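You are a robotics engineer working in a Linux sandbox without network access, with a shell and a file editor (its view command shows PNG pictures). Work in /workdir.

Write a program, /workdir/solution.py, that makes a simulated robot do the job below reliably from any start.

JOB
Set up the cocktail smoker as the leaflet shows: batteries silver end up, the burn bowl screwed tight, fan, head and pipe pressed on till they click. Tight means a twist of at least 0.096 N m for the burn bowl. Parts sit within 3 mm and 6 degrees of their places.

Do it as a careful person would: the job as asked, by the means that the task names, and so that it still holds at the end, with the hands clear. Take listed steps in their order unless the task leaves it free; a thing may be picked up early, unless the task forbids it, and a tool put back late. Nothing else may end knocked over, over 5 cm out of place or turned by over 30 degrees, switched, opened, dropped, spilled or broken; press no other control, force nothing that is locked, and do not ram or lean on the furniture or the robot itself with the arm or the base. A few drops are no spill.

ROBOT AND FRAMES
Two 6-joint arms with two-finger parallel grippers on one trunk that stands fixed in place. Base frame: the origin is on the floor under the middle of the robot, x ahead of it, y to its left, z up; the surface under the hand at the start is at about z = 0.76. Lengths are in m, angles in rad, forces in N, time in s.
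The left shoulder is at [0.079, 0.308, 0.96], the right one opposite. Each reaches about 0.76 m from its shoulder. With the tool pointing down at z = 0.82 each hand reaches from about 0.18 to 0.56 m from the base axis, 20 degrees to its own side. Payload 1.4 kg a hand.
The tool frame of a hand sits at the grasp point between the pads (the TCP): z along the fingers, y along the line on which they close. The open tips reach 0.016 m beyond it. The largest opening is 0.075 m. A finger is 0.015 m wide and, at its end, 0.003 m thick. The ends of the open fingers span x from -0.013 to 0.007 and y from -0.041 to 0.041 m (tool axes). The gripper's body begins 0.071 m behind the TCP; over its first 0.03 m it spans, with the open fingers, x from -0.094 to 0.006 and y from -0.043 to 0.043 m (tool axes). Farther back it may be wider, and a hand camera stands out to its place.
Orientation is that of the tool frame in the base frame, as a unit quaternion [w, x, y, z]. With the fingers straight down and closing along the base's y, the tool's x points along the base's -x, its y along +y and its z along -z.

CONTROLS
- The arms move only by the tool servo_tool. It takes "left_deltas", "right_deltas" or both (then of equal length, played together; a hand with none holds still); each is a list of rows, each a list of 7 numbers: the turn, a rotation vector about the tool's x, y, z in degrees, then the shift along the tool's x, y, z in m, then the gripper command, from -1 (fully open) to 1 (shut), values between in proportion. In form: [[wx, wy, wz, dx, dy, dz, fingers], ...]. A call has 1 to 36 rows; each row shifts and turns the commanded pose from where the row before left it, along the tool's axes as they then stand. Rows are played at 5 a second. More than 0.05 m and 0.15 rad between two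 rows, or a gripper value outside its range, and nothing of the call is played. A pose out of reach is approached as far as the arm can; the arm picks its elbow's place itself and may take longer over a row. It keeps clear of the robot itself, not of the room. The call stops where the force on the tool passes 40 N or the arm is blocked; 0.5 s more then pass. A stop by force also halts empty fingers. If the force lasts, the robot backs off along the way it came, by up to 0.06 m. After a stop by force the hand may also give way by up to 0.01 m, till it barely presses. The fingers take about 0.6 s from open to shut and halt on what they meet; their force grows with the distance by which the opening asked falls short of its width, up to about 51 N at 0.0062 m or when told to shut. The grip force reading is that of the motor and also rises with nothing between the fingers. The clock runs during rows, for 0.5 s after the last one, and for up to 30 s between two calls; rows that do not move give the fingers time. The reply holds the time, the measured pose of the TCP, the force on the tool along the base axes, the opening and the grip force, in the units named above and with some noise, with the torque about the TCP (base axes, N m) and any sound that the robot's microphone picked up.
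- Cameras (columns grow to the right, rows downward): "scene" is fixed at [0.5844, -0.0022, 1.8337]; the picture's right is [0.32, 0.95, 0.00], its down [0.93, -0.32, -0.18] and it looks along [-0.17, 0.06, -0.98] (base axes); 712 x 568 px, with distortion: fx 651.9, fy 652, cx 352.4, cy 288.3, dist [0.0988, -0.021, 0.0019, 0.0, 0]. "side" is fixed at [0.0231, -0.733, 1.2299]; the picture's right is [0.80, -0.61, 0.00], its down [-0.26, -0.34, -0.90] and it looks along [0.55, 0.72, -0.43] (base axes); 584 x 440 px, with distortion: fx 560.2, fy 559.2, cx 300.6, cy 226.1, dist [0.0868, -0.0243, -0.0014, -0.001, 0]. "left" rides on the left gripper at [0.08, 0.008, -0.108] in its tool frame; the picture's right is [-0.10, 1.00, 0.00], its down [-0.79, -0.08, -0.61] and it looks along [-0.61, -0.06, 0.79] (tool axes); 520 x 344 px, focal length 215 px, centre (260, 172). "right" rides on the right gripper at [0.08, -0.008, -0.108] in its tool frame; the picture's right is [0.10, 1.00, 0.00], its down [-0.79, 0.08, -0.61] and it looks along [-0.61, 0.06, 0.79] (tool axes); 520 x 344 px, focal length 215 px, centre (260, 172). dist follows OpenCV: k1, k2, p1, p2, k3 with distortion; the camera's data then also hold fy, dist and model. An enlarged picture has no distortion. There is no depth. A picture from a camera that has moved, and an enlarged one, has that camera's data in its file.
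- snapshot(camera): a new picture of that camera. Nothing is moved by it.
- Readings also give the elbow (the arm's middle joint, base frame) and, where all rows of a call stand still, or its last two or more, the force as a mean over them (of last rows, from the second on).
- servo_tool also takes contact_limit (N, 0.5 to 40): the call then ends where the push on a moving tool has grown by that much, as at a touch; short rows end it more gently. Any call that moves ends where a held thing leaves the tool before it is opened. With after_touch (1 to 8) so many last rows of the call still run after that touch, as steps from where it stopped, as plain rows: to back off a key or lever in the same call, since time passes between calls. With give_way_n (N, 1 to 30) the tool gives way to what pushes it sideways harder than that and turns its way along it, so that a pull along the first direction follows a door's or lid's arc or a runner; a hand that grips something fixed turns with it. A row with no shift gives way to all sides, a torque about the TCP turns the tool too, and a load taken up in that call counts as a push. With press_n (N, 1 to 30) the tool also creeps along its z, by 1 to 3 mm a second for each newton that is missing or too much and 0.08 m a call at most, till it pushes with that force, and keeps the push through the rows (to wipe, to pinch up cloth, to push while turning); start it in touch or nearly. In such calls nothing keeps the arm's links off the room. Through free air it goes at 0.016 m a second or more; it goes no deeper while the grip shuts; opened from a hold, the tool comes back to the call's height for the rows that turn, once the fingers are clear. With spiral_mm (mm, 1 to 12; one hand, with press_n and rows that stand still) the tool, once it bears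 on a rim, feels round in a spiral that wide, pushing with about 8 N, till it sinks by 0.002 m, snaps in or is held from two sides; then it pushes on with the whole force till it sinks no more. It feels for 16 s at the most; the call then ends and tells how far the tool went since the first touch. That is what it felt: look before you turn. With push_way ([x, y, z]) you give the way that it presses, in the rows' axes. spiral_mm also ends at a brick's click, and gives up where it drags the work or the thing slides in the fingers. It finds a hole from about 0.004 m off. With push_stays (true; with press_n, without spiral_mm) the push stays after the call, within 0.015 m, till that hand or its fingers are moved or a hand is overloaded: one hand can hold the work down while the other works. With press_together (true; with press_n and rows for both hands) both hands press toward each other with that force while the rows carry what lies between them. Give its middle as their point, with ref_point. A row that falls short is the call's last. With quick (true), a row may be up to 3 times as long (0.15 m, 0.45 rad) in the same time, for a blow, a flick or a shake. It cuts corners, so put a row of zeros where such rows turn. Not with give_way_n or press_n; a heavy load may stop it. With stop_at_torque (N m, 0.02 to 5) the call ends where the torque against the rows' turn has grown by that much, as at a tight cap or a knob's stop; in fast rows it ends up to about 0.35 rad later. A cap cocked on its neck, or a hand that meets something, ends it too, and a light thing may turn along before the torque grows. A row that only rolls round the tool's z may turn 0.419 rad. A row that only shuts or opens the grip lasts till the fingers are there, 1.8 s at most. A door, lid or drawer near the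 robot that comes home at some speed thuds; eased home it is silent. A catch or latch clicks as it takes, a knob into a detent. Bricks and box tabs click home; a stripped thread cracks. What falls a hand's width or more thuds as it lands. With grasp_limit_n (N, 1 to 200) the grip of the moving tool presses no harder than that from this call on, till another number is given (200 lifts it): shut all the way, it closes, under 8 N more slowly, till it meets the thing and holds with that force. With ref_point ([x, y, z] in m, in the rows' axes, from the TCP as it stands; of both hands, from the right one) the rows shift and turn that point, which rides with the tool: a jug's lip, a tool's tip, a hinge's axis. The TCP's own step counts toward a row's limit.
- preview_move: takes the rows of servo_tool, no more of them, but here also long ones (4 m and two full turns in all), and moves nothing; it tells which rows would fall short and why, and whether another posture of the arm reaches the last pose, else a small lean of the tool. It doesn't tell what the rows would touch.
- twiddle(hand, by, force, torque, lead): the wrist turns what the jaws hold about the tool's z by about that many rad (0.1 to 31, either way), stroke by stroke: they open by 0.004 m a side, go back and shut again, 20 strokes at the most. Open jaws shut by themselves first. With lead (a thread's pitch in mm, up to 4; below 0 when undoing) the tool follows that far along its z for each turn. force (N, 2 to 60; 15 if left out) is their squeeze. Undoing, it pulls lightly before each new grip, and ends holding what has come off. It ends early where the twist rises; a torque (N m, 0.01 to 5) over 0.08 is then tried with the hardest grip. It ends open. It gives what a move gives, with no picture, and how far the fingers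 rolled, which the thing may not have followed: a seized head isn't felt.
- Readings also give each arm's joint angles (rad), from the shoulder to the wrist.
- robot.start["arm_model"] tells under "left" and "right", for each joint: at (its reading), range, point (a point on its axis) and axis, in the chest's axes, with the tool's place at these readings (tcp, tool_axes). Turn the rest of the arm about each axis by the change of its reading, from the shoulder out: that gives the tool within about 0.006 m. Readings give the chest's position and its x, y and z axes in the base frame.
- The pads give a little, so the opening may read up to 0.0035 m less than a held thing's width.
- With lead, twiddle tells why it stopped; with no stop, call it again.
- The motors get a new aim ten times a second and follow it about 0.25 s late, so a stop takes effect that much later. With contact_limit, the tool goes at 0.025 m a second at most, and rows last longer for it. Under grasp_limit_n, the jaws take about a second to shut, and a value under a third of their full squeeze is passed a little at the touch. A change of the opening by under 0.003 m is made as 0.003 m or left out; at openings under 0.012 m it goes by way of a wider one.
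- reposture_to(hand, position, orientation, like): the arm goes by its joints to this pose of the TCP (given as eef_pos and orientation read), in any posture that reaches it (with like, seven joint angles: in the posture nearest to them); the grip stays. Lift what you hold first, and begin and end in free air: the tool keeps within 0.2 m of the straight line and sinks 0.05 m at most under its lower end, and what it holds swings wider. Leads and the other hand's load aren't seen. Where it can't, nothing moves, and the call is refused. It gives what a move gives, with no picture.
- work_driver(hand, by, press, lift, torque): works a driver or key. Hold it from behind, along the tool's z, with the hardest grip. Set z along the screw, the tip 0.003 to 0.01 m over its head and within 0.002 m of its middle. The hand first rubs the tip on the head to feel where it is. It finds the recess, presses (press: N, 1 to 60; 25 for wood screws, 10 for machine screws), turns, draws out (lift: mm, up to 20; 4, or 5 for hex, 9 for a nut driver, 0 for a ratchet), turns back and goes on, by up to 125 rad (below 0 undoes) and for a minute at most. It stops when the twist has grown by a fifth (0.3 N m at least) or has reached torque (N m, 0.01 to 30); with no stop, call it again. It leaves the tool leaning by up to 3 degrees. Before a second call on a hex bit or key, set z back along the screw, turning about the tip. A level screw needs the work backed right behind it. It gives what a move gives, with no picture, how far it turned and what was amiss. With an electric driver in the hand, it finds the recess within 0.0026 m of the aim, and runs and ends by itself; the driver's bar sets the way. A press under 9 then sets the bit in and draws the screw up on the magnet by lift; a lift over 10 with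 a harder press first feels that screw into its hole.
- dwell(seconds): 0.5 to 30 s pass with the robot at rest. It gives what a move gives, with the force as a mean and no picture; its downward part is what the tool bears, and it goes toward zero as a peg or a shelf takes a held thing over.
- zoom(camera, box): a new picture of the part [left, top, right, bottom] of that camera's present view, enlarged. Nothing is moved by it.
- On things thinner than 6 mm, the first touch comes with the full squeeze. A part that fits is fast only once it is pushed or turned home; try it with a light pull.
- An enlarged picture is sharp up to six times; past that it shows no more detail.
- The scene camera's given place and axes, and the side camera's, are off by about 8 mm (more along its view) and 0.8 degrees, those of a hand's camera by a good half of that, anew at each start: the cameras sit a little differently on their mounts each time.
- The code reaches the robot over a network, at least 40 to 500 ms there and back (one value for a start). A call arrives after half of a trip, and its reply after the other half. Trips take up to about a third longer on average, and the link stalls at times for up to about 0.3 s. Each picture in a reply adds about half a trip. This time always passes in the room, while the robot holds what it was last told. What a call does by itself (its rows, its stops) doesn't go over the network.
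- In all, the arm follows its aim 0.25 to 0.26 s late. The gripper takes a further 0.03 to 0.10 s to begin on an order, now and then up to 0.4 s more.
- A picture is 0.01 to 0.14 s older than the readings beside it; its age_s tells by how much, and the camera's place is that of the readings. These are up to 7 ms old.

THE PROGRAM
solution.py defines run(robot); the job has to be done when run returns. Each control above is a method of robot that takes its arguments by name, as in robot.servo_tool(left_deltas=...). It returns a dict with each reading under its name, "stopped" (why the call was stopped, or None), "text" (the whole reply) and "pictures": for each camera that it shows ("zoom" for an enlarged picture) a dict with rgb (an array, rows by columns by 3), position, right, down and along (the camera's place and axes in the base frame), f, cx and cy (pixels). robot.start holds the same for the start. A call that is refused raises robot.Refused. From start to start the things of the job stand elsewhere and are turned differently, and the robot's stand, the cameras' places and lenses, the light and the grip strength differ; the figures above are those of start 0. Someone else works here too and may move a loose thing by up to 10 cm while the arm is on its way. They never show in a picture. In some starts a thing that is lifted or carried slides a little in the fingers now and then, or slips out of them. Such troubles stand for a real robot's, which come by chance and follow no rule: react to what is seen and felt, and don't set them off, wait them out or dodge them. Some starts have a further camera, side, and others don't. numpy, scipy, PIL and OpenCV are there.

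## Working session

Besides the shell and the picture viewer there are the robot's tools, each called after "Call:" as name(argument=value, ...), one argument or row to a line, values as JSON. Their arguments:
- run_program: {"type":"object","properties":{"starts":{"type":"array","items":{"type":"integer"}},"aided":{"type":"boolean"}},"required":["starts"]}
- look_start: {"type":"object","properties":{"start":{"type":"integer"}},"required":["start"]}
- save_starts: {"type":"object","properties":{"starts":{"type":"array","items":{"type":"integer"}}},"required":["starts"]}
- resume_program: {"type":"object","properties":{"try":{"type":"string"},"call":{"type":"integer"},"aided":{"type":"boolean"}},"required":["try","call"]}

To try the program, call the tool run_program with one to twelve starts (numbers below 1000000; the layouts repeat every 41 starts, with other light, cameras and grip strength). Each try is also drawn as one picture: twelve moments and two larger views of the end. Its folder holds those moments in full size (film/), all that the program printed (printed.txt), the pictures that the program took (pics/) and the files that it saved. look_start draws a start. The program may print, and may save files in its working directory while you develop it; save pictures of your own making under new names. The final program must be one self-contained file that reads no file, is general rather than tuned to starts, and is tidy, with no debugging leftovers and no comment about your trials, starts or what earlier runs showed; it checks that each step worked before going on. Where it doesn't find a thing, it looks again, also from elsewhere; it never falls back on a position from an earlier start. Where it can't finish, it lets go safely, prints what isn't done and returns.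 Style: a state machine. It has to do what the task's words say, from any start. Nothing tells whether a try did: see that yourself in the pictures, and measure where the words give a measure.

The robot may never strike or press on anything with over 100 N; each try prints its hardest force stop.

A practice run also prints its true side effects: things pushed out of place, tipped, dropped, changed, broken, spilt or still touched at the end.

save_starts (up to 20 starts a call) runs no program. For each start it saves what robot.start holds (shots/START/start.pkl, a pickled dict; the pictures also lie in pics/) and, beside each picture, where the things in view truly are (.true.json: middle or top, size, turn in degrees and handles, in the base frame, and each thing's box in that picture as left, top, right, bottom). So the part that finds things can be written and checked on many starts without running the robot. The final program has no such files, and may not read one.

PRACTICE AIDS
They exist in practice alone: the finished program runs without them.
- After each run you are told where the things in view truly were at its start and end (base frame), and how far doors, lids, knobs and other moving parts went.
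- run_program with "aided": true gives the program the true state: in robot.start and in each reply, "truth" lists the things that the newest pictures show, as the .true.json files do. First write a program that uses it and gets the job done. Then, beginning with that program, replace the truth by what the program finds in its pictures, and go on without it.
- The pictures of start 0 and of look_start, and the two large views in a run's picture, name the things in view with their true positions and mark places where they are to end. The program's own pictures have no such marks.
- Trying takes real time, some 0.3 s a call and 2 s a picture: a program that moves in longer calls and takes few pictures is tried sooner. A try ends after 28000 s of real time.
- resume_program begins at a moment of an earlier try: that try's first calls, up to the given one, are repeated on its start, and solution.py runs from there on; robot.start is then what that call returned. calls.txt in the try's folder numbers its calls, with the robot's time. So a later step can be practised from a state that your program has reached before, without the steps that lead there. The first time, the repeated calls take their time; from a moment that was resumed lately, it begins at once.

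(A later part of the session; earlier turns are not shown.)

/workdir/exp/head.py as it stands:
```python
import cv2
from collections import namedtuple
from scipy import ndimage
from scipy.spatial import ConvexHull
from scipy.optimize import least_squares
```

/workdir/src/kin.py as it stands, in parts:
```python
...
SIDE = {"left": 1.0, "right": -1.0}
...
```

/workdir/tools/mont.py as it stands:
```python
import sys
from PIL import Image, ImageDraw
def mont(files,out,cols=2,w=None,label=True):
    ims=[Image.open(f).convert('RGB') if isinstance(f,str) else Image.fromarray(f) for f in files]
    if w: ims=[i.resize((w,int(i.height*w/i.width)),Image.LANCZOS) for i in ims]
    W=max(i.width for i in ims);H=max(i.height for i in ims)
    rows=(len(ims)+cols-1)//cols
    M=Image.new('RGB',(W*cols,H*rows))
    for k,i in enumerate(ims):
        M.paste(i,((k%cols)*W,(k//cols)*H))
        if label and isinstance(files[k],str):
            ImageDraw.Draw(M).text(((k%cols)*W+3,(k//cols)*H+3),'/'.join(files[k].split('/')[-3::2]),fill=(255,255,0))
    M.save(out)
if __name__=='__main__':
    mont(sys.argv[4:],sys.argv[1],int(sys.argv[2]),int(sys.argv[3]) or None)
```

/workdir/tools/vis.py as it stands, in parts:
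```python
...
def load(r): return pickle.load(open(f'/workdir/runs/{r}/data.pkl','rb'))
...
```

```bash
cd /workdir && cat src/match.py tools/boardm.py tools/vis.py
```

```text
def twist(x):
    """Pose from a small turn (first three) and shift (last three)."""
    return pose(rot(x[:3]), x[3:])


def untwist(T):
    return np.r_[rotvec(T[:3, :3]), T[:3, 3]]


def skew(v):
    return np.array([[0, -v[2], v[1]], [v[2], 0, -v[0]], [-v[1], v[0], 0]])


def adjoint(T):
    """Carries a twist from T's own frame into the frame that T is given in."""
    R = T[:3, :3]
    return np.block([[R, np.zeros((3, 3))], [skew(T[:3, 3]) @ R, R]])


def spread(turn, shift):
    """Covariance of a pose from deviations in degrees and millimetres."""
    return np.diag(np.r_[np.radians(np.broadcast_to(turn, 3)), np.broadcast_to(shift, 3) * 1e-3] ** 2 + 1e-12)


class View:
    """A picture without distortion, the pose of its camera and the things known to block it."""

    def __init__(self, picture, camera=None):
        self.rgb = picture["rgb"].astype(np.float32)
        self.f, self.centre = picture["f"], np.array([picture["cx"], picture["cy"]]) - 0.5
        self.size = np.array(self.rgb.shape[1::-1])
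        u, _, vt = np.linalg.svd(np.c_[picture["right"], picture["down"], picture["along"]])
        self.camera = pose(u @ vt, picture["position"]) if camera is None else camera
        self.blockers = []

    @property
    def eye(self):
        return self.camera[:3, 3]

    def project(self, points):
        c = apply(inv(self.camera), points)
        return self.centre + self.f * c[..., :2] / np.maximum(c[..., 2:], 1e-3)

    def rays(self, pixels):
        d = (np.asarray(pixels, float) - self.centre) / self.f
        return np.concatenate([d, np.ones_like(d[..., :1])], -1) @ self.camera[:3, :3].T

    def on_level(self, pixels, z):
        d = self.rays(pixels)
        return self.eye + d * (z - self.eye[2]) / d[..., 2:]

    def inside(self, pixels, border=2):
        return ((pixels >= border) & (pixels <= self.size - 1 - border)).all(-1)

    def colours(self, pixels):
        flat = np.asarray(pixels, np.float32).reshape(len(pixels), -1, 2)
        got = cv2.remap(self.rgb, flat, None, cv2.INTER_LINEAR, borderMode=cv2.BORDER_REPLICATE)
        return got.reshape(*np.shape(pixels)[:-1], 3)

    def blocked(self, points):
        hidden = np.zeros(len(points), bool)
        for shape, T in self.blockers:
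            hidden |= shape.hides(apply(inv(T), self.eye), apply(inv(T), points), 0.0005)
        return hidden

    def trace(self, shape, T, border=2):
        """Pixels and picture normals of the shape's visible edges, and how a twist of T shifts them."""
        points, normals, shows, tags = shape.outline(apply(inv(T), self.eye))
        C = inv(self.camera) @ T
        c = apply(C, points)
        pixels = self.centre + self.f * c[:, :2] / np.maximum(c[:, 2:], 1e-3)
        shows &= (c[:, 2] > 0.02) & self.inside(pixels, border)
        shows[shows] = ~self.blocked(apply(T, points[shows]))
        index = np.flatnonzero(shows)
        points, normals = points[index], normals[index]
        across = (normals @ C[:3, :3].T)[:, :2]
        gain = self.f / (c[index, 2] * np.linalg.norm(across, axis=1))
        slopes = np.c_[np.cross(points, normals), normals] * gain[:, None]
        return Trace(pixels[index], unit(across), slopes, tags[index], index, self.f / c[index, 2])

    def edges_near(self, trace, reach, tints, keep=4):
        """For each traced point, offsets along its normal of the strongest colour steps, and their weights."""
        steps = np.arange(-reach - 3, reach + 4)
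        along = np.c_[-trace.normals[:, 1], trace.normals[:, 0]]
        line = trace.pixels[:, None] + steps[:, None] * trace.normals[:, None]
        colour = np.mean([self.colours(line + k * along[:, None]) for k in (-2, -1, 0, 1, 2)], 0)
        slope = ndimage.gaussian_filter1d(colour, 1.0, 1, order=1)
        size = np.linalg.norm(slope, axis=2)
        level = ndimage.gaussian_filter1d(colour, 2.0, 1) + 25
        weight = np.linalg.norm(slope / level, axis=2)
        weight = weight ** 2 / (weight ** 2 + 0.04 ** 2) * (0.5 + 0.5 * weight / (weight + 0.15))
        tint = np.array([tints.get(t, (0, 0, 0)) for t in trace.tags], float).reshape(-1, 1, 3)
        weight *= np.where(dots(slope / level, tint) > 0, 0.15, 1.0)
        a, b, c = size[:, 2:-4], size[:, 3:-3], size[:, 4:-2]
        weight = np.where((b > a) & (b >= c) & self.inside(line[:, 3:-3]), weight[:, 3:-3], 0)
        offset = steps[3:-3] + np.clip(0.5 * (a - c) / np.minimum(a - 2 * b + c, -1e-6), -0.5, 0.5)
        best = np.argsort(-weight, 1)[:, :keep]
        return np.take_along_axis(offset, best, 1), np.take_along_axis(weight, best, 1)

    def responses(self, tint, shrink, slack):
        """How well each place of the shrunk picture suits an edge of each of 16 directions."""
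        small = cv2.resize(self.rgb, None, fx=1 / shrink, fy=1 / shrink, interpolation=cv2.INTER_AREA)
        small = np.log(cv2.GaussianBlur(small, (0, 0), 0.7) + 25)
        gx, gy = (cv2.Sobel(small, cv2.CV_32F, *d) / 8 for d in ((1, 0), (0, 1)))
        if tint is not None:
            gx, gy = (-(g @ np.float32(unit(tint)))[..., None] for g in (gx, gy))
        total = (gx ** 2 + gy ** 2).sum(2)
        maps = []
        for a in np.arange(16) * np.pi / 8:
            g = np.float32(np.cos(a)) * gx + np.float32(np.sin(a)) * gy
            power = (np.maximum(g, 0) ** 2 if tint is not None else g ** 2).sum(2)
            fit = (power / (total + 1e-9)) ** 3 * np.sqrt(total) / (np.sqrt(total) + 0.04)
            maps.append(cv2.GaussianBlur(cv2.dilate(fit, np.ones((slack, slack), np.uint8)), (0, 0), 0.3 * slack + 0.3))
        return np.array(maps)


Trace = namedtuple("Trace", "pixels normals slopes tags index scale")
Fit = namedtuple("Fit", "pose cov support count misfit")


def sweep(view, shape, poses, reach, shrink=2, slack=3, best=3):
    """The best few of the given poses after sliding each up to reach pixels across the picture."""
    n, maps, found = int(reach / shrink) + 1, {}, []
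    for T in poses:
        trace = view.trace(shape, T, -reach / 2)
        if len(trace.tags) < 8:
            continue
        pad = 2 * n + 2
        cells = np.round((trace.pixels + 0.5) / shrink - 0.5).astype(int) + pad
        bins = np.round(np.arctan2(trace.normals[:, 1], trace.normals[:, 0]) * 8 / np.pi).astype(int) % 16
        score = np.zeros((2 * n + 1, 2 * n + 1), np.float32)
        for (u, v), b, tag in zip(cells, bins, trace.tags):
            tint = shape.tints.get(tag)
            if tint not in maps:
                maps[tint] = np.pad(view.responses(tint, shrink, slack), ((0, 0), (pad, pad), (pad, pad)), constant_values=0.1)
            score += maps[tint][b, v - n:v + n + 1, u - n:u + n + 1]
        score /= len(bins)
        for _ in range(best):
            v, u = np.unravel_index(score.argmax(), score.shape)
            middle = trace.pixels.mean(0)
            a, b = unit(view.rays([middle, middle + shrink * np.array([u - n, v - n])]))
            turn = rot(np.cross(a, b))
            found.append((score[v, u], pose(turn, view.eye - turn @ view.eye) @ T))
            score[max(v - 4, 0):v + 5, max(u - 4, 0):u + 5] = 0
    return sorted(found, key=lambda x: -x[0])[:best]


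def refine(views, shape, T, cov, reach=0.004, prior=None, rounds=3):
    """Pull the pose T onto the edges in the views, within reach metres, under a prior of covariance cov."""
    prior = T if prior is None else prior
    stiffness = np.linalg.inv(cov)
    for k in range(rounds):
        slopes, offsets, weights, widths = [], [], [], []
        for view in views:
            trace = view.trace(shape, T)
            if len(trace.tags):
                span = max(reach * np.median(trace.scale) / 2 ** k, 3.0)
                offset, weight = view.edges_near(trace, int(min(span * 1.3, 45)) + 1, shape.tints)
                slopes.append(trace.slopes), offsets.append(offset), weights.append(weight)
                widths.append(np.full(len(offset), span / 2))
        if sum(map(len, slopes)) < 6:
            return Fit(T, cov, 0.0, 0, 0.0)
        slopes, offsets, weights, widths = map(np.concatenate, (slopes, offsets, weights, widths))
        drift, x = untwist(inv(prior) @ T), np.zeros(6)
        for step in range(12):
            width = np.maximum(widths * 0.85 ** step, 0.8)[:, None]
            miss = offsets - (slopes @ x)[:, None]
            likely = weights * np.exp(-0.5 * (miss / width) ** 2)
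            share = likely / (likely.sum(1, keepdims=True) + 0.08) / (2 * width) ** 2
            info = slopes.T @ (slopes * share.sum(1, keepdims=True))
            x = np.linalg.solve(info + stiffness, slopes.T @ (share * offsets).sum(1) - stiffness @ drift)
        T = T @ twist(x)
    miss = offsets - (slopes @ x)[:, None]
    support = (np.minimum(weights * 2, 1) * np.exp(-0.5 * (miss / 1.2) ** 2)).max(1)
    drift = untwist(inv(prior) @ T)
    return Fit(T, np.linalg.inv(info + stiffness), support.mean(), len(support), np.sqrt(drift @ stiffness @ drift))
mm=1e-3
BD=dict(uy=0,my=0,ry=0,bot=0,a=135,b=72,corner=17.6,top=18,fil=1.8,ux=81.8,ua=38.1,ub=27.2,sh=74.5,uf=1.2,lip=78.4,lipa=32.9,lipb=21.4,mx=93.6,mr=9.28,mtop=80.4,sr=2.5,stop=91.5,rx=-63.2,ro=51.5,ri=25.8,rtop=24.2,rc=3,bx=62,by=10.5,br=9.5,btop=76)
def board(d):
    g=type('g',(),{k:v*mm for k,v in d.items()})
    D=(-1,-.3,.3);s=Shape(under=(1,0,-1),board=(1,0,-1),foot=D,shoulder=D,upright=D,lip=D,ring=D,hole=D)
    loop=rounded_rect(g.a,g.b,g.corner,(30,16,4))
    s.rim(loop,[0,0,g.top],0,90,'outline',g.fil,'board')
    s.rim(loop,[0,0,g.bot],0,-90,'outline',g.fil,'under')
    s.prism(rounded_rect(g.a-1*mm,g.b-1*mm,g.corner,(2,2,2))[0],(0,0),g.bot+2*mm,g.top-1.5*mm)
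    u=(g.ux,g.uy)
    loop=rounded_rect(g.ua,g.ub,g.uf+.5*mm,(18,13,0))
    s.rim(loop,[*u,g.top],0,90,'both',0,'foot')
    s.rim(loop,[*u,g.sh],0,90,'outline',g.uf,'shoulder')
    s.uprights(u,g.ua,g.ub,g.top+3*mm,g.sh-3*mm,16,g.uf,'upright')
    box=lambda a,b:np.array([[a,b,0],[a,-b,0],[-a,b,0],[-a,-b,0]])
    s.prism(box(g.ua-.4*mm,g.ub-.4*mm),u,0,g.sh-.4*mm)
    s.rim(rounded_rect(g.lipa,g.lipb,mm,(18,13,0)),[*u,g.lip],20,90,'outline',0,'lip')
    s.prism(box(g.lipa,g.lipb),u,0,g.lip-1*mm)
    m=(g.mx,g.my)
    s.rim(circle(g.mr,28),[*m,g.mtop],0,90,'any',0,'motor')
    s.prism(circle(g.mr,12)[0],m,0,g.mtop)
    s.lathe(m,g.sr,np.linspace(g.mtop+1.5*mm,g.stop-1.5*mm,5),tag='shaft')
    s.rim(circle(g.sr,8),[*m,g.stop],0,90,'outline',.8*mm,'shaft')
    s.prism(circle(g.sr,8)[0],m,0,g.stop-.5*mm)
    r=(g.rx,g.ry)
    s.rim(circle(g.ro,60),[*r,g.top],0,90,'both',0,'ring')
    s.rim(circle(g.ro,60),[*r,g.rtop],0,90,'outline',g.rc,'ring')
    s.rim(circle(g.ri,40),[*r,g.top],180,90,'both',0,'hole')
    s.rim(circle(g.ri,40),[*r,g.rtop],180,90,'outline',g.rc,'hole')
    return s

def fingers(w):
    s=Shape()
    secs=[(16,-8,7,3.5),(8,-14,8,6),(-25,-36,10,17),(-48,-55,13,32),(-75,-70,16,60)]
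    for sy in(1,-1):
        for A,B in zip(secs,secs[1:]):
            s.solid(np.array([[x,sy*(w/2/mm+y),z] for z,x0,x1,t in(A,B) for x in(x0,x1) for y in(0,t)])*mm)
    s.solid(np.array([[x,y,z] for x in(-94,16) for y in(-60,60) for z in(-62,-110)])*mm)
    return s
def handview(p):
    v=View(p)
    if p['cam'] in SIDE: v.blockers=[(fingers(p['read'][p['cam']+'_grip_width']),read_pose(p['read'],p['cam']))]
    return v
import sys,pickle,cv2
import numpy as np
from scipy.spatial import ConvexHull
from scipy.optimize import least_squares
from scipy import ndimage
sys.path.insert(0,'/workdir/tools')
from mont import mont
exec(open('/workdir/src/kin.py').read());exec(open('/workdir/src/shape.py').read());from collections import namedtuple;exec(open('/workdir/src/match.py').read())
np.set_printoptions(precision=4,suppress=True,linewidth=200)
def load(r): return pickle.load(open(f'/workdir/runs/{r}/data.pkl','rb'))
def campose(p): 
    R=np.c_[p['right'],p['down'],p['along']];u,_,vt=np.linalg.svd(R);return pose(u@vt,p['position'])
def pix(p,Xc): return np.c_[p['cx']+p['f']*Xc[:,0]/Xc[:,2],p['cy']+p['f']*Xc[:,1]/Xc[:,2]]
def draw(p,items,k=2,gamma=.7):
    im=(255*(p['rgb']/255.)**gamma).astype(np.uint8)
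    im=cv2.resize(im,None,fx=k,fy=k,interpolation=cv2.INTER_CUBIC)
    for sh,T in items:
        X,n,ok,tag=sh.outline(inv(T)[:3,3]);Xc=apply(T,X[ok]);Xc=Xc[Xc[:,2]>.01]
        for u in pix(p,Xc)*k:
            if 0<=u[0]<im.shape[1] and 0<=u[1]<im.shape[0]: cv2.circle(im,(int((u[0]-.5)*16),int((u[1]-.5)*16)),20,(0,255,0),-1,cv2.LINE_AA,4)
    return im
def thing(tr,name,i=0):
    t=[t for t in tr if t['name']==name][i];return pose(rz(np.radians(t['yaw'])),[*t['centre'][:2],t['foot_top_z'][0]])

def drawv(v,items,k=2,gamma=.7,flip=False):
    im=(255*(v.rgb/255.)**gamma).astype(np.uint8)
    im=cv2.resize(im,None,fx=k,fy=k,interpolation=cv2.INTER_CUBIC)
    for j,(sh,T) in enumerate(items):
        for u in (v.trace(sh,T).pixels+.5)*k-.5:
            cv2.circle(im,(int(u[0]*16),int(u[1]*16)),22,[(0,255,0),(255,0,255),(0,255,255),(255,0,0)][j%4],-1,cv2.LINE_AA,4)
    return im[::-1,::-1].copy() if flip else im
def bundle(groups,make,dims,free,reaches,sd=2.0,verbose=True):
    """groups: dict(views,T,prior,cov[,arg]); dims in mm."""
    dims=dict(dims);d0=dict(dims);m=len(free)
    for reach in reaches:
        cache={}
        def shapes(arg):
            if arg not in cache:
                a=() if arg is None else (arg,)
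                cache[arg]=(make(dims,*a),[make({**dims,k:dims[k]+.02},*a) for k in free])
            return cache[arg]
        data=[]
        for g in groups:
            sh,alt=shapes(g.get('arg'));S=[];O=[];W=[];WD=[];TG=[]
            for v in g['views']:
                tr=v.trace(sh,g['T'])
                if len(tr.tags)<3: continue
                eye=apply(inv(g['T']),v.eye);X,n,_,_=sh.outline(eye);gain=np.linalg.norm(tr.slopes[:,3:],axis=1)
                Jd=np.array([dots(np.concatenate([e(eye)[0] for e,_ in a.edges])-X,n)[tr.index]*gain/.02 for a in alt]).T.reshape(len(gain),m)
                Jd[np.abs(Jd)>gain[:,None]*.004]=0
                span=max(reach*np.median(tr.scale),2.5);o,w=v.edges_near(tr,int(span*1.3)+1,sh.tints)
                S.append(np.c_[tr.slopes,Jd]);O.append(o);W.append(w);WD.append(np.full(len(o),span/2));TG.append(tr.tags)
            data.append([np.concatenate(x) for x in(S,O,W,WD,TG)] if S else None)
        xd=np.zeros(m);xs=[np.zeros(6) for g in groups];dd=np.array([dims[k]-d0[k] for k in free])
        for step in range(8):
            H=np.eye(m)/sd**2;b=-dd/sd**2;keep=[]
            for g,D,x in zip(groups,data,xs):
                if D is None: keep.append(None);continue
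                S,O,W,WD,TG=D;width=np.maximum(WD*.88**step,.8)[:,None]
                miss=O-(S@np.r_[x,xd])[:,None];L=W*np.exp(-.5*(miss/width)**2);sh_=L/(L.sum(1,keepdims=True)+.08)/(2*width)**2
                I=S.T@(S*sh_.sum(1,keepdims=True));r=S.T@(sh_*O).sum(1);K=np.linalg.inv(g['cov'])
                A=np.linalg.inv(I[:6,:6]+K);r6=r[:6]-K@untwist(inv(g['prior'])@g['T'])
                H+=I[6:,6:]-I[6:,:6]@A@I[:6,6:];b+=r[6:]-I[6:,:6]@A@r6;keep.append((A,r6,I[:6,6:]))
            xd=np.linalg.solve(H,b) if m else xd
            xs=[np.zeros(6) if k is None else k[0]@(k[1]-k[2]@xd) for k in keep]
        per={}
        for g,x,D in zip(groups,xs,data):
            g['T']=g['T']@twist(x)
            if D is None: g['support']=0;continue
            miss=D[1]-(D[0]@np.r_[x,xd])[:,None];su=(np.minimum(D[2]*2,1)*np.exp(-.5*(miss/1.2)**2)).max(1);g['support']=su.mean()
            for t in set(D[4]): per.setdefault(str(t),[]).extend(su[D[4]==t])
        for k,x in zip(free,xd): dims[k]+=x
    if verbose:
        sdv=np.sqrt(np.diag(np.linalg.inv(H)));print(' '.join(f'{k}={dims[k]:.2f}({s:.2f})' for k,s in zip(free,sdv)))
        print({t:round(float(np.mean(v)),2) for t,v in per.items()},'support',np.round(np.percentile([g['support'] for g in groups],[0,10,50,100]),2))
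    return {k:round(float(v),2) for k,v in dims.items()}
def coarse(v,s,B,reach=70,sup=None):
    ax=unit(B[:3,3]-v.eye)
    c=sweep(v,s,[pose(rot(ax*a),B[:3,3]-rot(ax*a)@B[:3,3])@B for a in np.radians([-6,-3,0,3,6])],reach)
    return max([refine([v],s,T,spread(4,10),.008,rounds=4) for _,T in c],key=lambda f:f.support)
```

```bash
cd /workdir && cat exp/base.py exp/cal.py exp/e3.py tools/mk.sh
```

```text
import pickle,time
np.set_printoptions(precision=4,suppress=True,linewidth=200)
class Dev:
    def __init__(s,robot):
        s.robot=robot; s.last=robot.start
        s.cmd={h:read_pose(s.last,h) for h in SIDE}; s.grip={h:-1.0 for h in SIDE}; s.log=[]; s.pics=[]
        s.truth=robot.start.get('truth')
    def find(s,name):
        return [t for t in s.truth if t['name']==name]
    def rows(s,h,Ts,grip=None):
        rows=[];c=s.cmd[h]
        if grip is not None: s.grip[h]=grip
        for T in Ts:
            D=inv(c)@T
            rows.append([*np.degrees(rotvec(D[:3,:3])),*D[:3,3],s.grip[h]]);c=T
        s.cmd[h]=c
        return [[float(v) for v in r] for r in rows]
    def play(s,h,Ts,grip=None,**kw):
        rows=s.rows(h,Ts,grip)
        for i in range(0,len(rows),36):
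            r=s.robot.servo_tool(**{h+'_deltas':rows[i:i+36]},**kw); s.last=r
            s.log.append((h,s.cmd[h].copy(),{k:v for k,v in r.items() if k!='pictures'}))
            if r['stopped']: print('STOP',r['stopped']);break
        return r
    def line(s,h,T,step=.03,hold=1,**kw):
        A=s.cmd[h];w=rotvec(T[:3,:3]@A[:3,:3].T);d=T[:3,3]-A[:3,3]
        n=int(max(np.linalg.norm(d)/step,np.linalg.norm(w)/.11))+1
        return s.play(h,[pose(rot(w*k/n)@A[:3,:3],A[:3,3]+d*k/n) for k in range(1,n+1)]+[T]*hold,**kw)
    def joint(s,h,T,hold=1,**kw):
        a=ik(h,s.cmd[h]);b=ik(h,T);n=int(np.abs(b-a).max()/.05)+1
        return s.play(h,[fk(h,a+(b-a)*k/n) for k in range(1,n+1)]+[T]*hold,**kw)
    def shot(s,cam,box=None,tag=''):
        r=s.robot.zoom(camera=cam,box=[float(b) for b in box]) if box is not None else s.robot.snapshot(camera=cam)
        p=dict(list(r['pictures'].values())[0]);p['cam']=cam;p['tag']=tag;p['truth']=r.get('truth')
        p['read']={k:v for k,v in s.last.items() if k not in('pictures','text')};p['cmd']={h:s.cmd[h].copy() for h in SIDE}
        s.pics.append(p);return p
    def save(s):
        pickle.dump((s.log,s.pics,s.truth),open('data.pkl','wb'))
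def proj(p,X):
    d=np.asarray(X)-p['position'];return np.array([p['cx']+p['f']*(d@p['right'])/(d@p['along']),p['cy']+p['f']*(d@p['down'])/(d@p['along'])]).T
def boxat(p,X,zoom):
    u=proj(p,X);H,W=p['rgb'].shape[:2];w,h=W/zoom/2,H/zoom/2
    u=np.clip(u,[w,h],[W-w,H-h]);return [u[0]-w,u[1]-h,u[0]+w,u[1]+h]
def radial(h,p):
    d=np.asarray(p)-shoulder(h);return np.arctan2(d[1],d[0])
LOG=open('log.txt','w')
def say(*a):
    print(*a,file=LOG,flush=True)
def coarse(v,s,B,reach=70):
    ax=unit(B[:3,3]-v.eye)
    c=sweep(v,s,[pose(rot(ax*a),B[:3,3]-rot(ax*a)@B[:3,3])@B for a in np.radians([-9,-6,-3,0,3,6,9])],reach)
    return max([refine([v],s,T,spread(4,10),.008,rounds=4) for _,T in c],key=lambda f:f.support)
class Cal:
    def __init__(s,D,h,B):
        s.D,s.h,s.B0=D,h,B;s.z=np.zeros(15);s.obs=[]
        p=D.robot.start['pictures'][h];s.M=inv(read_pose(D.robot.start,h))@View(p).camera
    @property
    def B(s): return s.B0@pose(rz(s.z[0]),[s.z[1],s.z[2],0])
    def tool(s): return fk(s.h,ik(s.h,read_pose(s.D.last,s.h))+s.z[9:])
    def cam(s): return s.tool()@twist(s.z[3:9])@s.M
    def cmd(s,T):
        q=ik(s.h,T)
        if q is None: return None
        q=q-s.z[9:]
        if (q>Q_MAX-.03).any() or (q<Q_MIN+.03).any() or q[2]<FORE_BEND+.25: return None
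        return fk(s.h,q)
    def view(s,box=None,tag=''):
        p=s.D.shot(s.h,box,tag);p['camera']=s.cam();p['tool']=s.tool();p['q']=ik(s.h,read_pose(s.D.last,s.h))
        v=View(p,p['camera']);v.blockers=[(fingers(s.D.last[s.h+'_grip_width']),p['tool']@twist(s.z[3:9]*0))];return v
    def at(s,X,zoom,tag=''):
        c=apply(inv(s.cam()),X);u=np.array([260,172])+215.4*c[:2]/c[2];w=np.array([260,172])/zoom
        u=np.clip(u,w,[520,344]-w);return s.view([*(u-w),*(u+w)],tag)
    def observe(s,sh):
        B=s.B;v=s.view(None,'calw');f=coarse(v,sh,B,50) if len(s.obs)<2 else refine([v],sh,B,spread(2,6),.008,rounds=4)
        vs=[v,s.at(apply(f.pose,[.08,0,.05]),2.6,'calz'),s.at(apply(f.pose,[-.065,0,.02]),2.6,'calz')]
        f=refine(vs,sh,f.pose,spread(4,10),.004)
        say('cal',s.h,round(f.support,2),f.count,np.round(np.degrees(untwist(inv(B)@f.pose)[:3]),1),np.round(untwist(inv(B)@f.pose)[3:]*1e3,1))
        for p in s.D.pics[-3:]: p['fit']=f.pose
        if f.support>.6:
            s.obs.append((ik(s.h,read_pose(s.D.last,s.h)),inv(f.pose)@v.camera));s.solve()
    def solve(s):
        def res(z):
            out=[];Bt=s.B0@pose(rz(z[0]),[z[1],z[2],0])
            for q,CB in s.obs:
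                x=untwist(inv(fk(s.h,q+z[9:])@twist(z[3:9]))@Bt@CB@inv(s.M));out+=list(np.degrees(x[:3])/.2)+list(x[3:]*1e3/.7)
            return np.r_[out,z[0]/.005,z[1:3]/.0005,z[3:6]/.008,z[6:9]/.004,z[9:15]/.1]
        s.z=least_squares(res,s.z).x
    def run(s,sh):
        h=s.h;tgt=apply(s.B,[.03*-SIDE[h],0,.03])
        for tilt,dh,back,up in[(10,0,.16,.17),(25,30,.12,.15),(20,-40,.12,.16),(30,0,.08,.14),(0,0,.22,.14)]:
            a=radial(h,tgt);p=tgt+[0,0,up]-back*np.array([np.cos(a+np.radians(dh)*.6),np.sin(a+np.radians(dh)*.6),0])
            T=s.cmd(pose(tool_axes(a+np.radians(dh),np.radians(tilt)),p))
            if T is None: say('skip');continue
            s.D.joint(h,T,hold=2);s.observe(sh)
        say('z',h,np.round(np.degrees(s.z[3:6]),1),np.round(s.z[6:9]*1e3,1),np.round(np.degrees(s.z[9:]),1))
def park(D,h):
    p=[.18,.45*SIDE[h],1.0];D.joint(h,pose(tool_axes(radial(h,p),0),p))
def thing(tr,name,i=0):
    t=[t for t in tr if t['name']==name][i];return pose(rz(np.radians(t['yaw'])),[*t['centre'][:2],t['foot_top_z'][0]])
def run(robot):
    D=Dev(robot);B=thing(D.truth,'smoker board');sh=board(BD)
    park(D,'left');park(D,'right')
    sc=D.shot('scene');tr=sc['truth'] or D.truth
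    names=set(t['name'] for t in tr);tr=tr+[t for t in D.truth if t['name'] not in names];D.truth=tr
    for t in tr:
        if t['name'] in('battery','oak pellet','fan wheel','smoker head','burn bowl','smoke pipe','rocks glass','ice ball','smoke dome'):
            D.shot('scene',boxat(sc,t['centre'],6 if t['size'][0]<.1 else 4.5),t['name'])
    D.shot('scene',boxat(sc,apply(B,[.08,0,.07]),6),'unit')
    for h,parts in(('right',[('battery',.04,5),('oak pellet',.015,6),('fan wheel',.007,5),('smoker head',.025,2.7),('burn bowl',.013,6),('smoke pipe',.04,1.8),('unit',0,3.5)]),('left',[('rocks glass',.032,2.7),('ice ball',.02,3.5),('smoke dome',.07,1.4),('knob',0,6)])):
        C=Cal(D,h,B);C.run(sh)
        for g in(-1,-.3,.4,1):
            D.play(h,[D.cmd[h]]*4,grip=g)
            C.view(None,'fing');C.at(apply(C.tool(),[0,0,-.005]),2.6 if g<0 else 4,'fing')
        D.play(h,[D.cmd[h]]*4,grip=-1)
        for name,z,zoom in parts:
            X=apply(C.B,[.082,0,.08]) if name=='unit' else apply(thing(tr,'smoke dome'),[0,0,.12]) if name=='knob' else apply(thing(tr,name),[0,0,z])
            a=radial(h,X);top={'smoke dome':.09,'smoke pipe':.07}.get(name,.055)
            for tilt,dh in[(5,0),(30,25),(30,-25),(45,0),(55,10)]:
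                R=tool_axes(a+np.radians(dh),np.radians(tilt));T=pose(R,X+top*UP*1.0-.025*R[:,2]-(.03*np.array([np.cos(a),np.sin(a),0]) if tilt>40 else 0))
                T=C.cmd(T)
                if T is None: continue
                hi=D.cmd[h].copy()
                if np.linalg.norm(T[:2,3]-hi[:2,3])>.08:
                    lift=pose(tool_axes(radial(h,hi[:3,3]),.6),[*(hi[:2,3]-.07*np.array([np.cos(radial(h,hi[:3,3])),np.sin(radial(h,hi[:3,3]))])),.96])
                    if ik(h,lift) is not None: D.joint(h,lift,hold=0)
                    lift=pose(tool_axes(a,.6),[*(T[:2,3]-.07*np.array([np.cos(a),np.sin(a)])),.96])
                    if ik(h,lift) is not None: D.joint(h,lift,hold=0)
                D.joint(h,T,hold=2);C.at(X,zoom,name)
        hi=D.cmd[h];D.joint(h,pose(tool_axes(radial(h,hi[:3,3]),.6),[.42,.3*SIDE[h],1.0]),hold=0)
        if h=='right':
            D.joint(h,pose(tool_axes(0,.5),[.40,-.25,1.05]),hold=0)
            for roll in(0,np.pi/2):
                T=pose(tool_axes(.3,np.pi/2)@rz(roll),[.47,-.2,1.16]);D.joint(h,T,hold=3,grip=.0);r=read_pose(D.last,h)
                D.shot('scene',boxat(sc,apply(r,[0,0,-.05]),2.2),'profile')
                if 'side' in robot.start['pictures']: D.shot('side',None,'profile')
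            D.joint(h,pose(tool_axes(0,.5),[.38,-.3,1.05]),hold=0,grip=-1)
        park(D,h)
    D.save()
#!/bin/bash
cd /workdir; cat exp/head.py src/kin.py src/shape.py src/match.py tools/boardm.py exp/base.py exp/cal.py "$@" > solution.py
```

```bash
cd /workdir && for s in 0 2 5 9; do echo "== $s"; cat runs/006_start$s/log.txt; done; cat tools/mont.py; cat exp/head.py
```

```text
== 0
cal right 0.83 866 [-2.5 -0.2  0.9] [ 9.7 -5.4 -4.9]
cal right 0.87 972 [-0.5  0.6 -0.1] [-5.   1.7 -2.5]
cal right 0.86 817 [0.3 0.3 0.4] [-2.1  1.2  3.6]
cal right 0.82 814 [-0.1  0.2 -0.4] [ 0.6 -0.7  1. ]
cal right 0.92 334 [-0.4 -0.2  0.5] [ 2.2 -2.4 -0.9]
z right [ 0.   0.3 -0. ] [-1.   5.3 -1. ] [ 1.3 -2.1  3.6 -3.9  1.6  1.4]
cal left 0.93 669 [ 3.5 -1.5  0.9] [11.9 19.5 17.5]
cal left 0.87 759 [0.7 0.2 0.1] [-3.2  0.2  3.5]
cal left 0.85 803 [ 0.3 -0.2  0.2] [-3.1  0.6 -0.1]
cal left 0.89 679 [ 0.3 -0.   0.1] [0.4 2.  1.4]
cal left 0.96 461 [-0.5  0.   0.1] [ 0.6 -1.1  0.2]
z left [-0.3  0.4  0. ] [2.  0.  2.3] [-0.9  1.9 -1.8  3.6 -0.6 -1.5]
== 2
cal right 0.85 852 [0.1 1.9 0.2] [-12.2   2.4   6.7]
cal right 0.86 961 [-0.  -0.3 -0.3] [ 1.9 -0.   0.4]
cal right 0.89 795 [0.5 0.  0.2] [-0.7  0.3  3.1]
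cal right 0.82 828 [-0.1 -0.  -0.4] [1.2 1.  2.9]
cal right 0.91 433 [ 0.3 -0.2  0.1] [ 0.6 -1.6 -0.2]
z right [ 0.4 -0.3 -0. ] [ 0.7  0.  -0.6] [ 0.   1.  -0.6  1.3  0.9 -0. ]
cal left 0.92 631 [ 0.2 -2.3 -0.9] [18.7 -1.   8.3]
cal left 0.87 800 [ 0.2 -0.3  0.1] [0.5 1.4 1. ]
cal left 0.86 794 [0.  0.1 0.2] [-5.5 -1.5  0.3]
cal left 0.91 665 [ 0.3 -0.2 -0. ] [1.4 1.6 0.9]
cal left 0.95 479 [-0.5  0.1 -0.1] [ 0.6 -2.3 -0.1]
z left [-0.4 -0.2 -0. ] [-1.2  4.   2.5] [0.2 0.4 0.  1.  1.9 0.5]
== 5
cal right 0.86 873 [ 1.9 -1.   2.1] [2.9 7.4 3.7]
cal right 0.83 1000 [-0.5  0.9 -0.3] [-4.6  0.7 -0.1]
cal right 0.88 802 [ 0.4 -0.   0.3] [-0.6  1.   2.7]
cal right 0.84 835 [ 0.   0.  -0.4] [0.8 0.  2.3]
cal right 0.92 302 [-0.2 -0.1  0.4] [ 1.3 -1.4 -0. ]
z right [-0.2  0.8 -0. ] [-0.7  3.6 -0.3] [-0.5 -0.2  1.  -0.5 -1.5  1.5]
cal left 0.91 712 [ 0.5 -1.   2.6] [3.7 6.5 2.5]
cal left 0.88 780 [0.1 0.3 0.6] [-2.2  2.3  2. ]
cal left 0.87 806 [-0.2  0.   0.1] [-1.6 -1.1  0.5]
cal left 0.91 674 [ 0.2 -0.   0. ] [0.8 0.7 0.5]
cal left 0.95 441 [-0.5 -0.1 -0.3] [ 1.2 -3.2 -0.4]
z left [-0.1  0.1 -0. ] [ 0.2  2.9 -0.8] [-0.2  0.2  0.1  0.4  0.  -3. ]
== 9
cal right 0.85 851 [3.2 1.2 1.7] [-22.   10.5  10.9]
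cal right 0.87 958 [ 0.2 -0.  -0.6] [ 1.2 -0.4  3.2]
cal right 0.87 800 [ 0.3 -0.4  0.2] [2.7 1.4 2. ]
cal right 0.84 845 [ 0.1 -0.3 -0.6] [1.5 2.6 3.1]
cal right 0.94 330 [-0.3  0.   0.3] [-0.7 -1.2 -0.1]
z right [0. 0. 0.] [ 3.8 -1.9 -2.9] [-1.1  1.9 -1.8  3.2 -0.8  0.8]
cal left 0.93 638 [ 0.5  0.9 -1.5] [ 3.6 -3.9  3.2]
cal left 0.88 785 [0.1 0.3 0.4] [ 1.4  0.9 -0.3]
cal left 0.85 795 [-0.2  0.4  0.2] [-5.4 -1.4  0. ]
cal left 0.91 647 [ 0.2 -0.2 -0.1] [1.  0.2 0.5]
cal left 0.95 451 [-0.4  0.2  0. ] [ 0.2 -2.1  0.4]
z left [-0.2  0.  -0. ] [-4.8  3.6  4.2] [-0.7 -0.8  1.5 -0.8 -1.3  0.8]
import sys
from PIL import Image, ImageDraw
def mont(files,out,cols=2,w=None,label=True):
    ims=[Image.open(f).convert('RGB') if isinstance(f,str) else Image.fromarray(f) for f in files]
    if w: ims=[i.resize((w,int(i.height*w/i.width)),Image.LANCZOS) for i in ims]
    W=max(i.width for i in ims);H=max(i.height for i in ims)
    rows=(len(ims)+cols-1)//cols
    M=Image.new('RGB',(W*cols,H*rows))
    for k,i in enumerate(ims):
        M.paste(i,((k%cols)*W,(k//cols)*H))
        if label and isinstance(files[k],str):
            ImageDraw.Draw(M).text(((k%cols)*W+3,(k//cols)*H+3),'/'.join(files[k].split('/')[-3::2]),fill=(255,255,0))
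    M.save(out)
if __name__=='__main__':
    mont(sys.argv[4:],sys.argv[1],int(sys.argv[2]),int(sys.argv[3]) or None)
import cv2
from collections import namedtuple
from scipy import ndimage
from scipy.spatial import ConvexHull
from scipy.optimize import least_squares
```

View /workdir/start0/pics/000_scene.png

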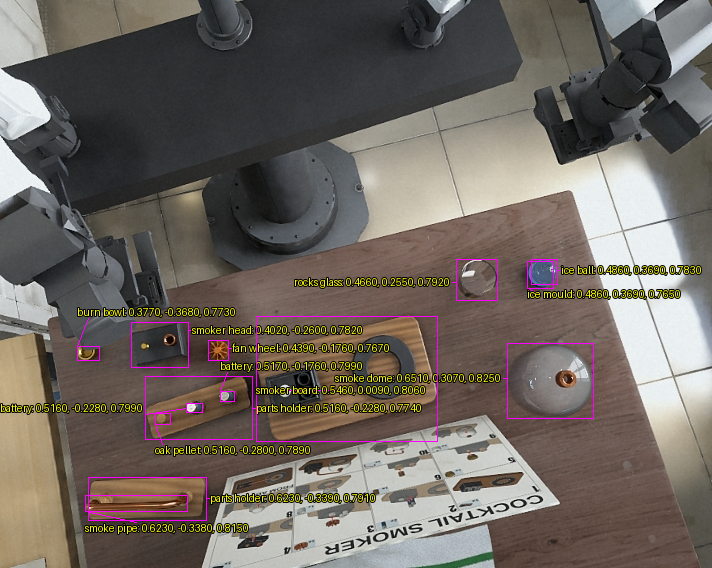

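View /workdir/start0/pics/000_side.png

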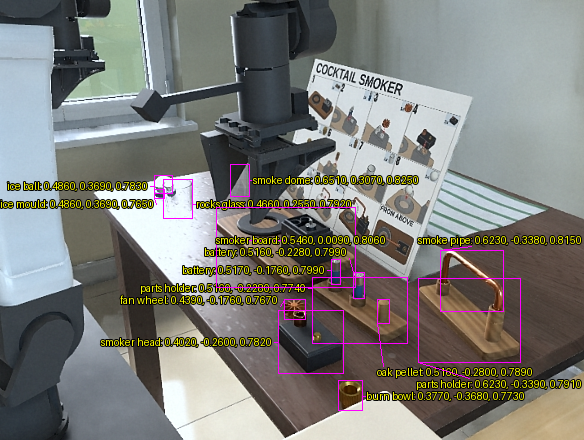

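```bash
cd /workdir && cat > tools/show.py <<'E'
import sys
exec(open('/workdir/tools/vis.py').read())
run,tags=sys.argv[1],sys.argv[2].split(',')
cols=int(sys.argv[3]) if len(sys.argv)>3 else 4
w=int(sys.argv[4]) if len(sys.argv)>4 else 400
ims=[]
for r in run.split(','):
    log,pics,tr=load(r)
    for p in pics:
        if p['tag'] in tags:
            im=(255*(p['rgb']/255.)**.75).astype(np.uint8)
            ims.append(im[::-1,::-1].copy() if p['cam'] in SIDE else im)
print(len(ims))
mont(ims,'/workdir/tmp/m.png',cols,w)
E
python tools/show.py 006_start0 "battery,oak pellet,fan wheel" 4 400
```

```text
19
```

View /workdir/tmp/m.png

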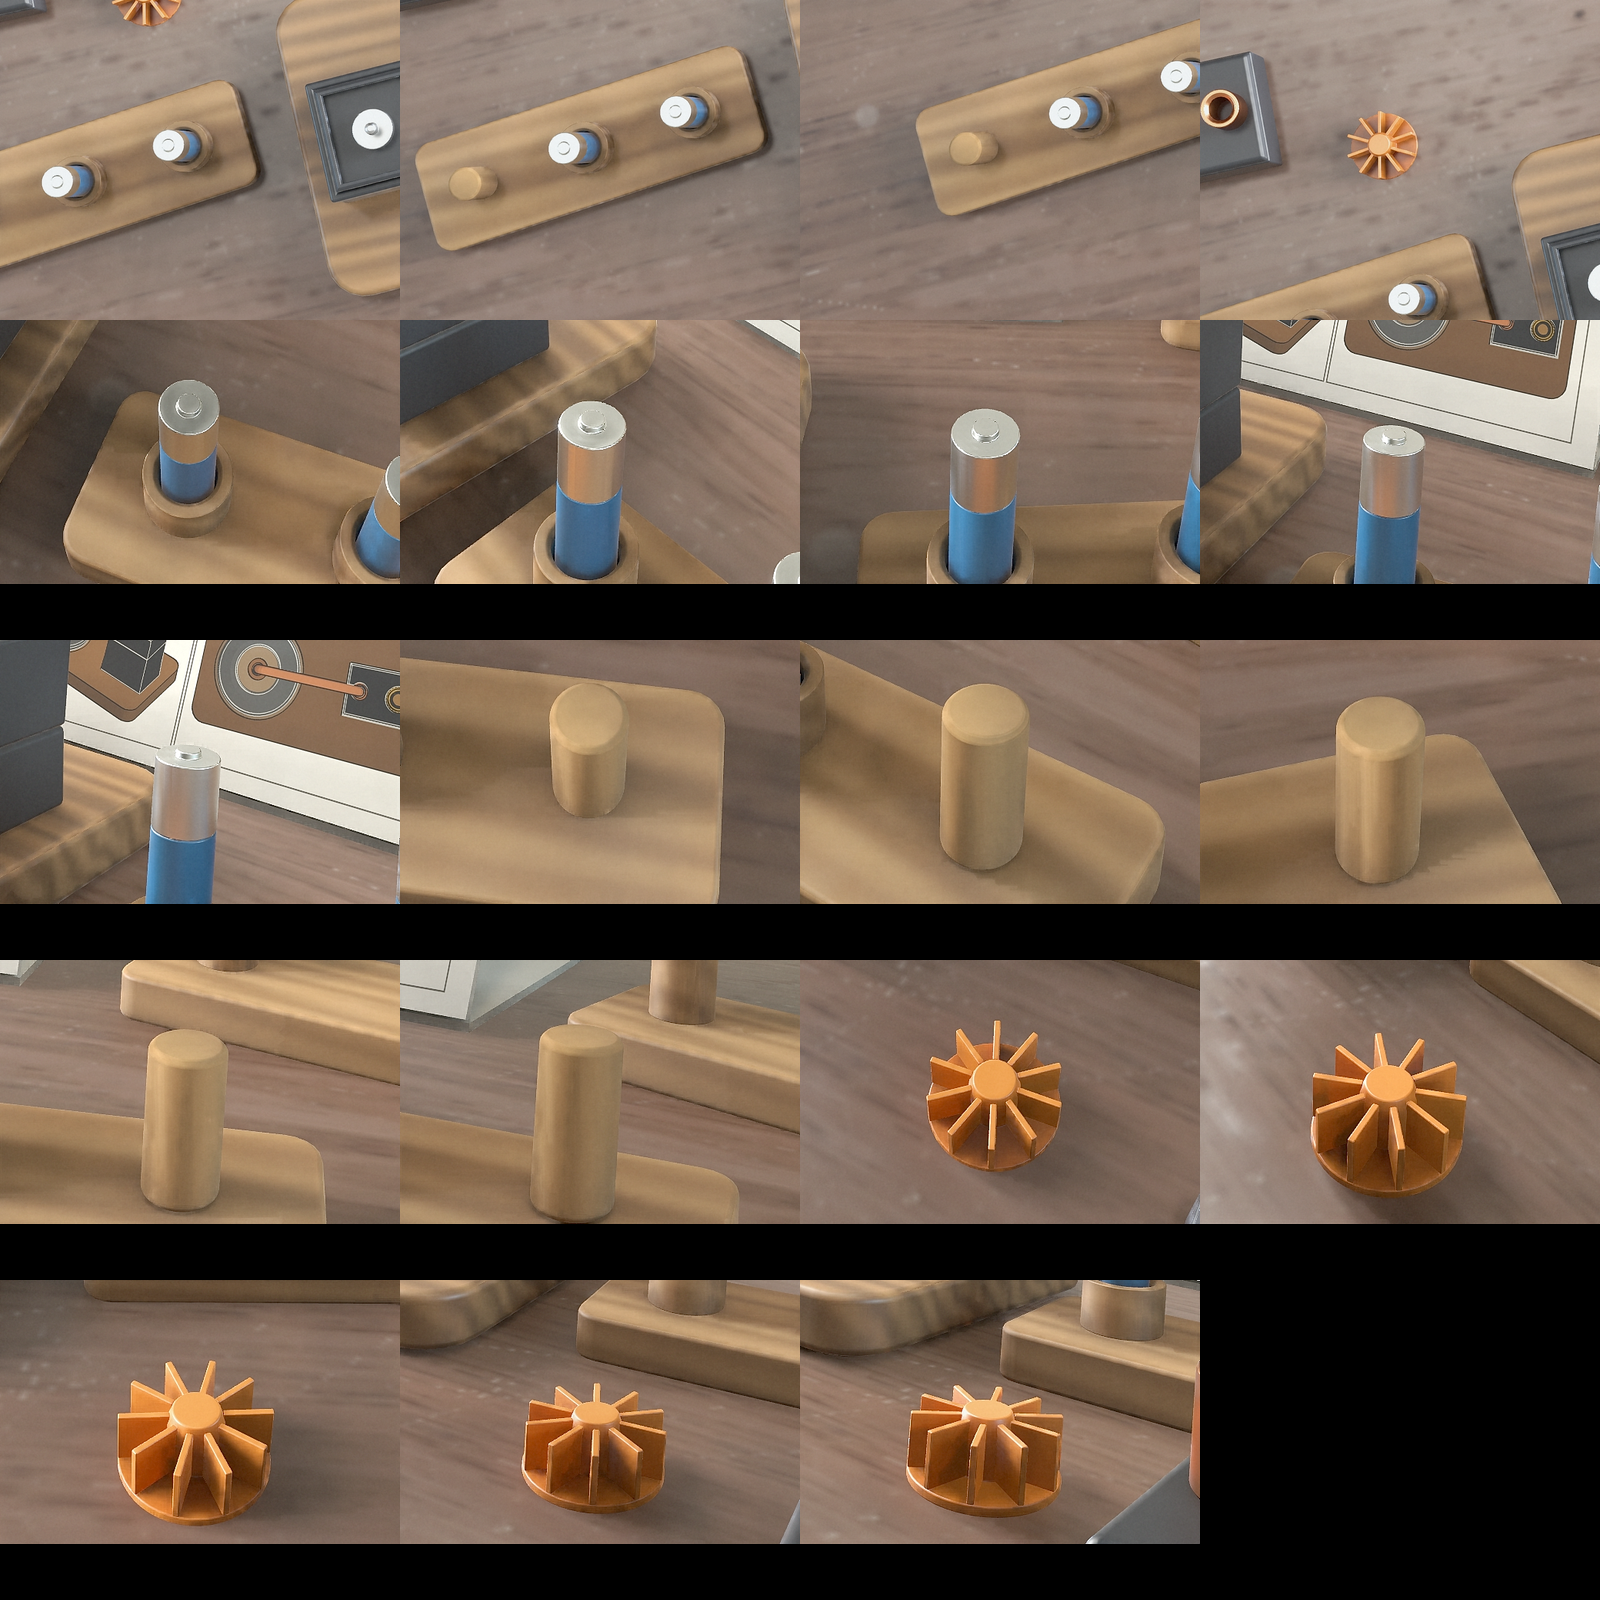

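```bash
cd /workdir && python tools/show.py 006_start0 "smoker head,burn bowl,smoke pipe,unit" 5 380
```

```text
22
```

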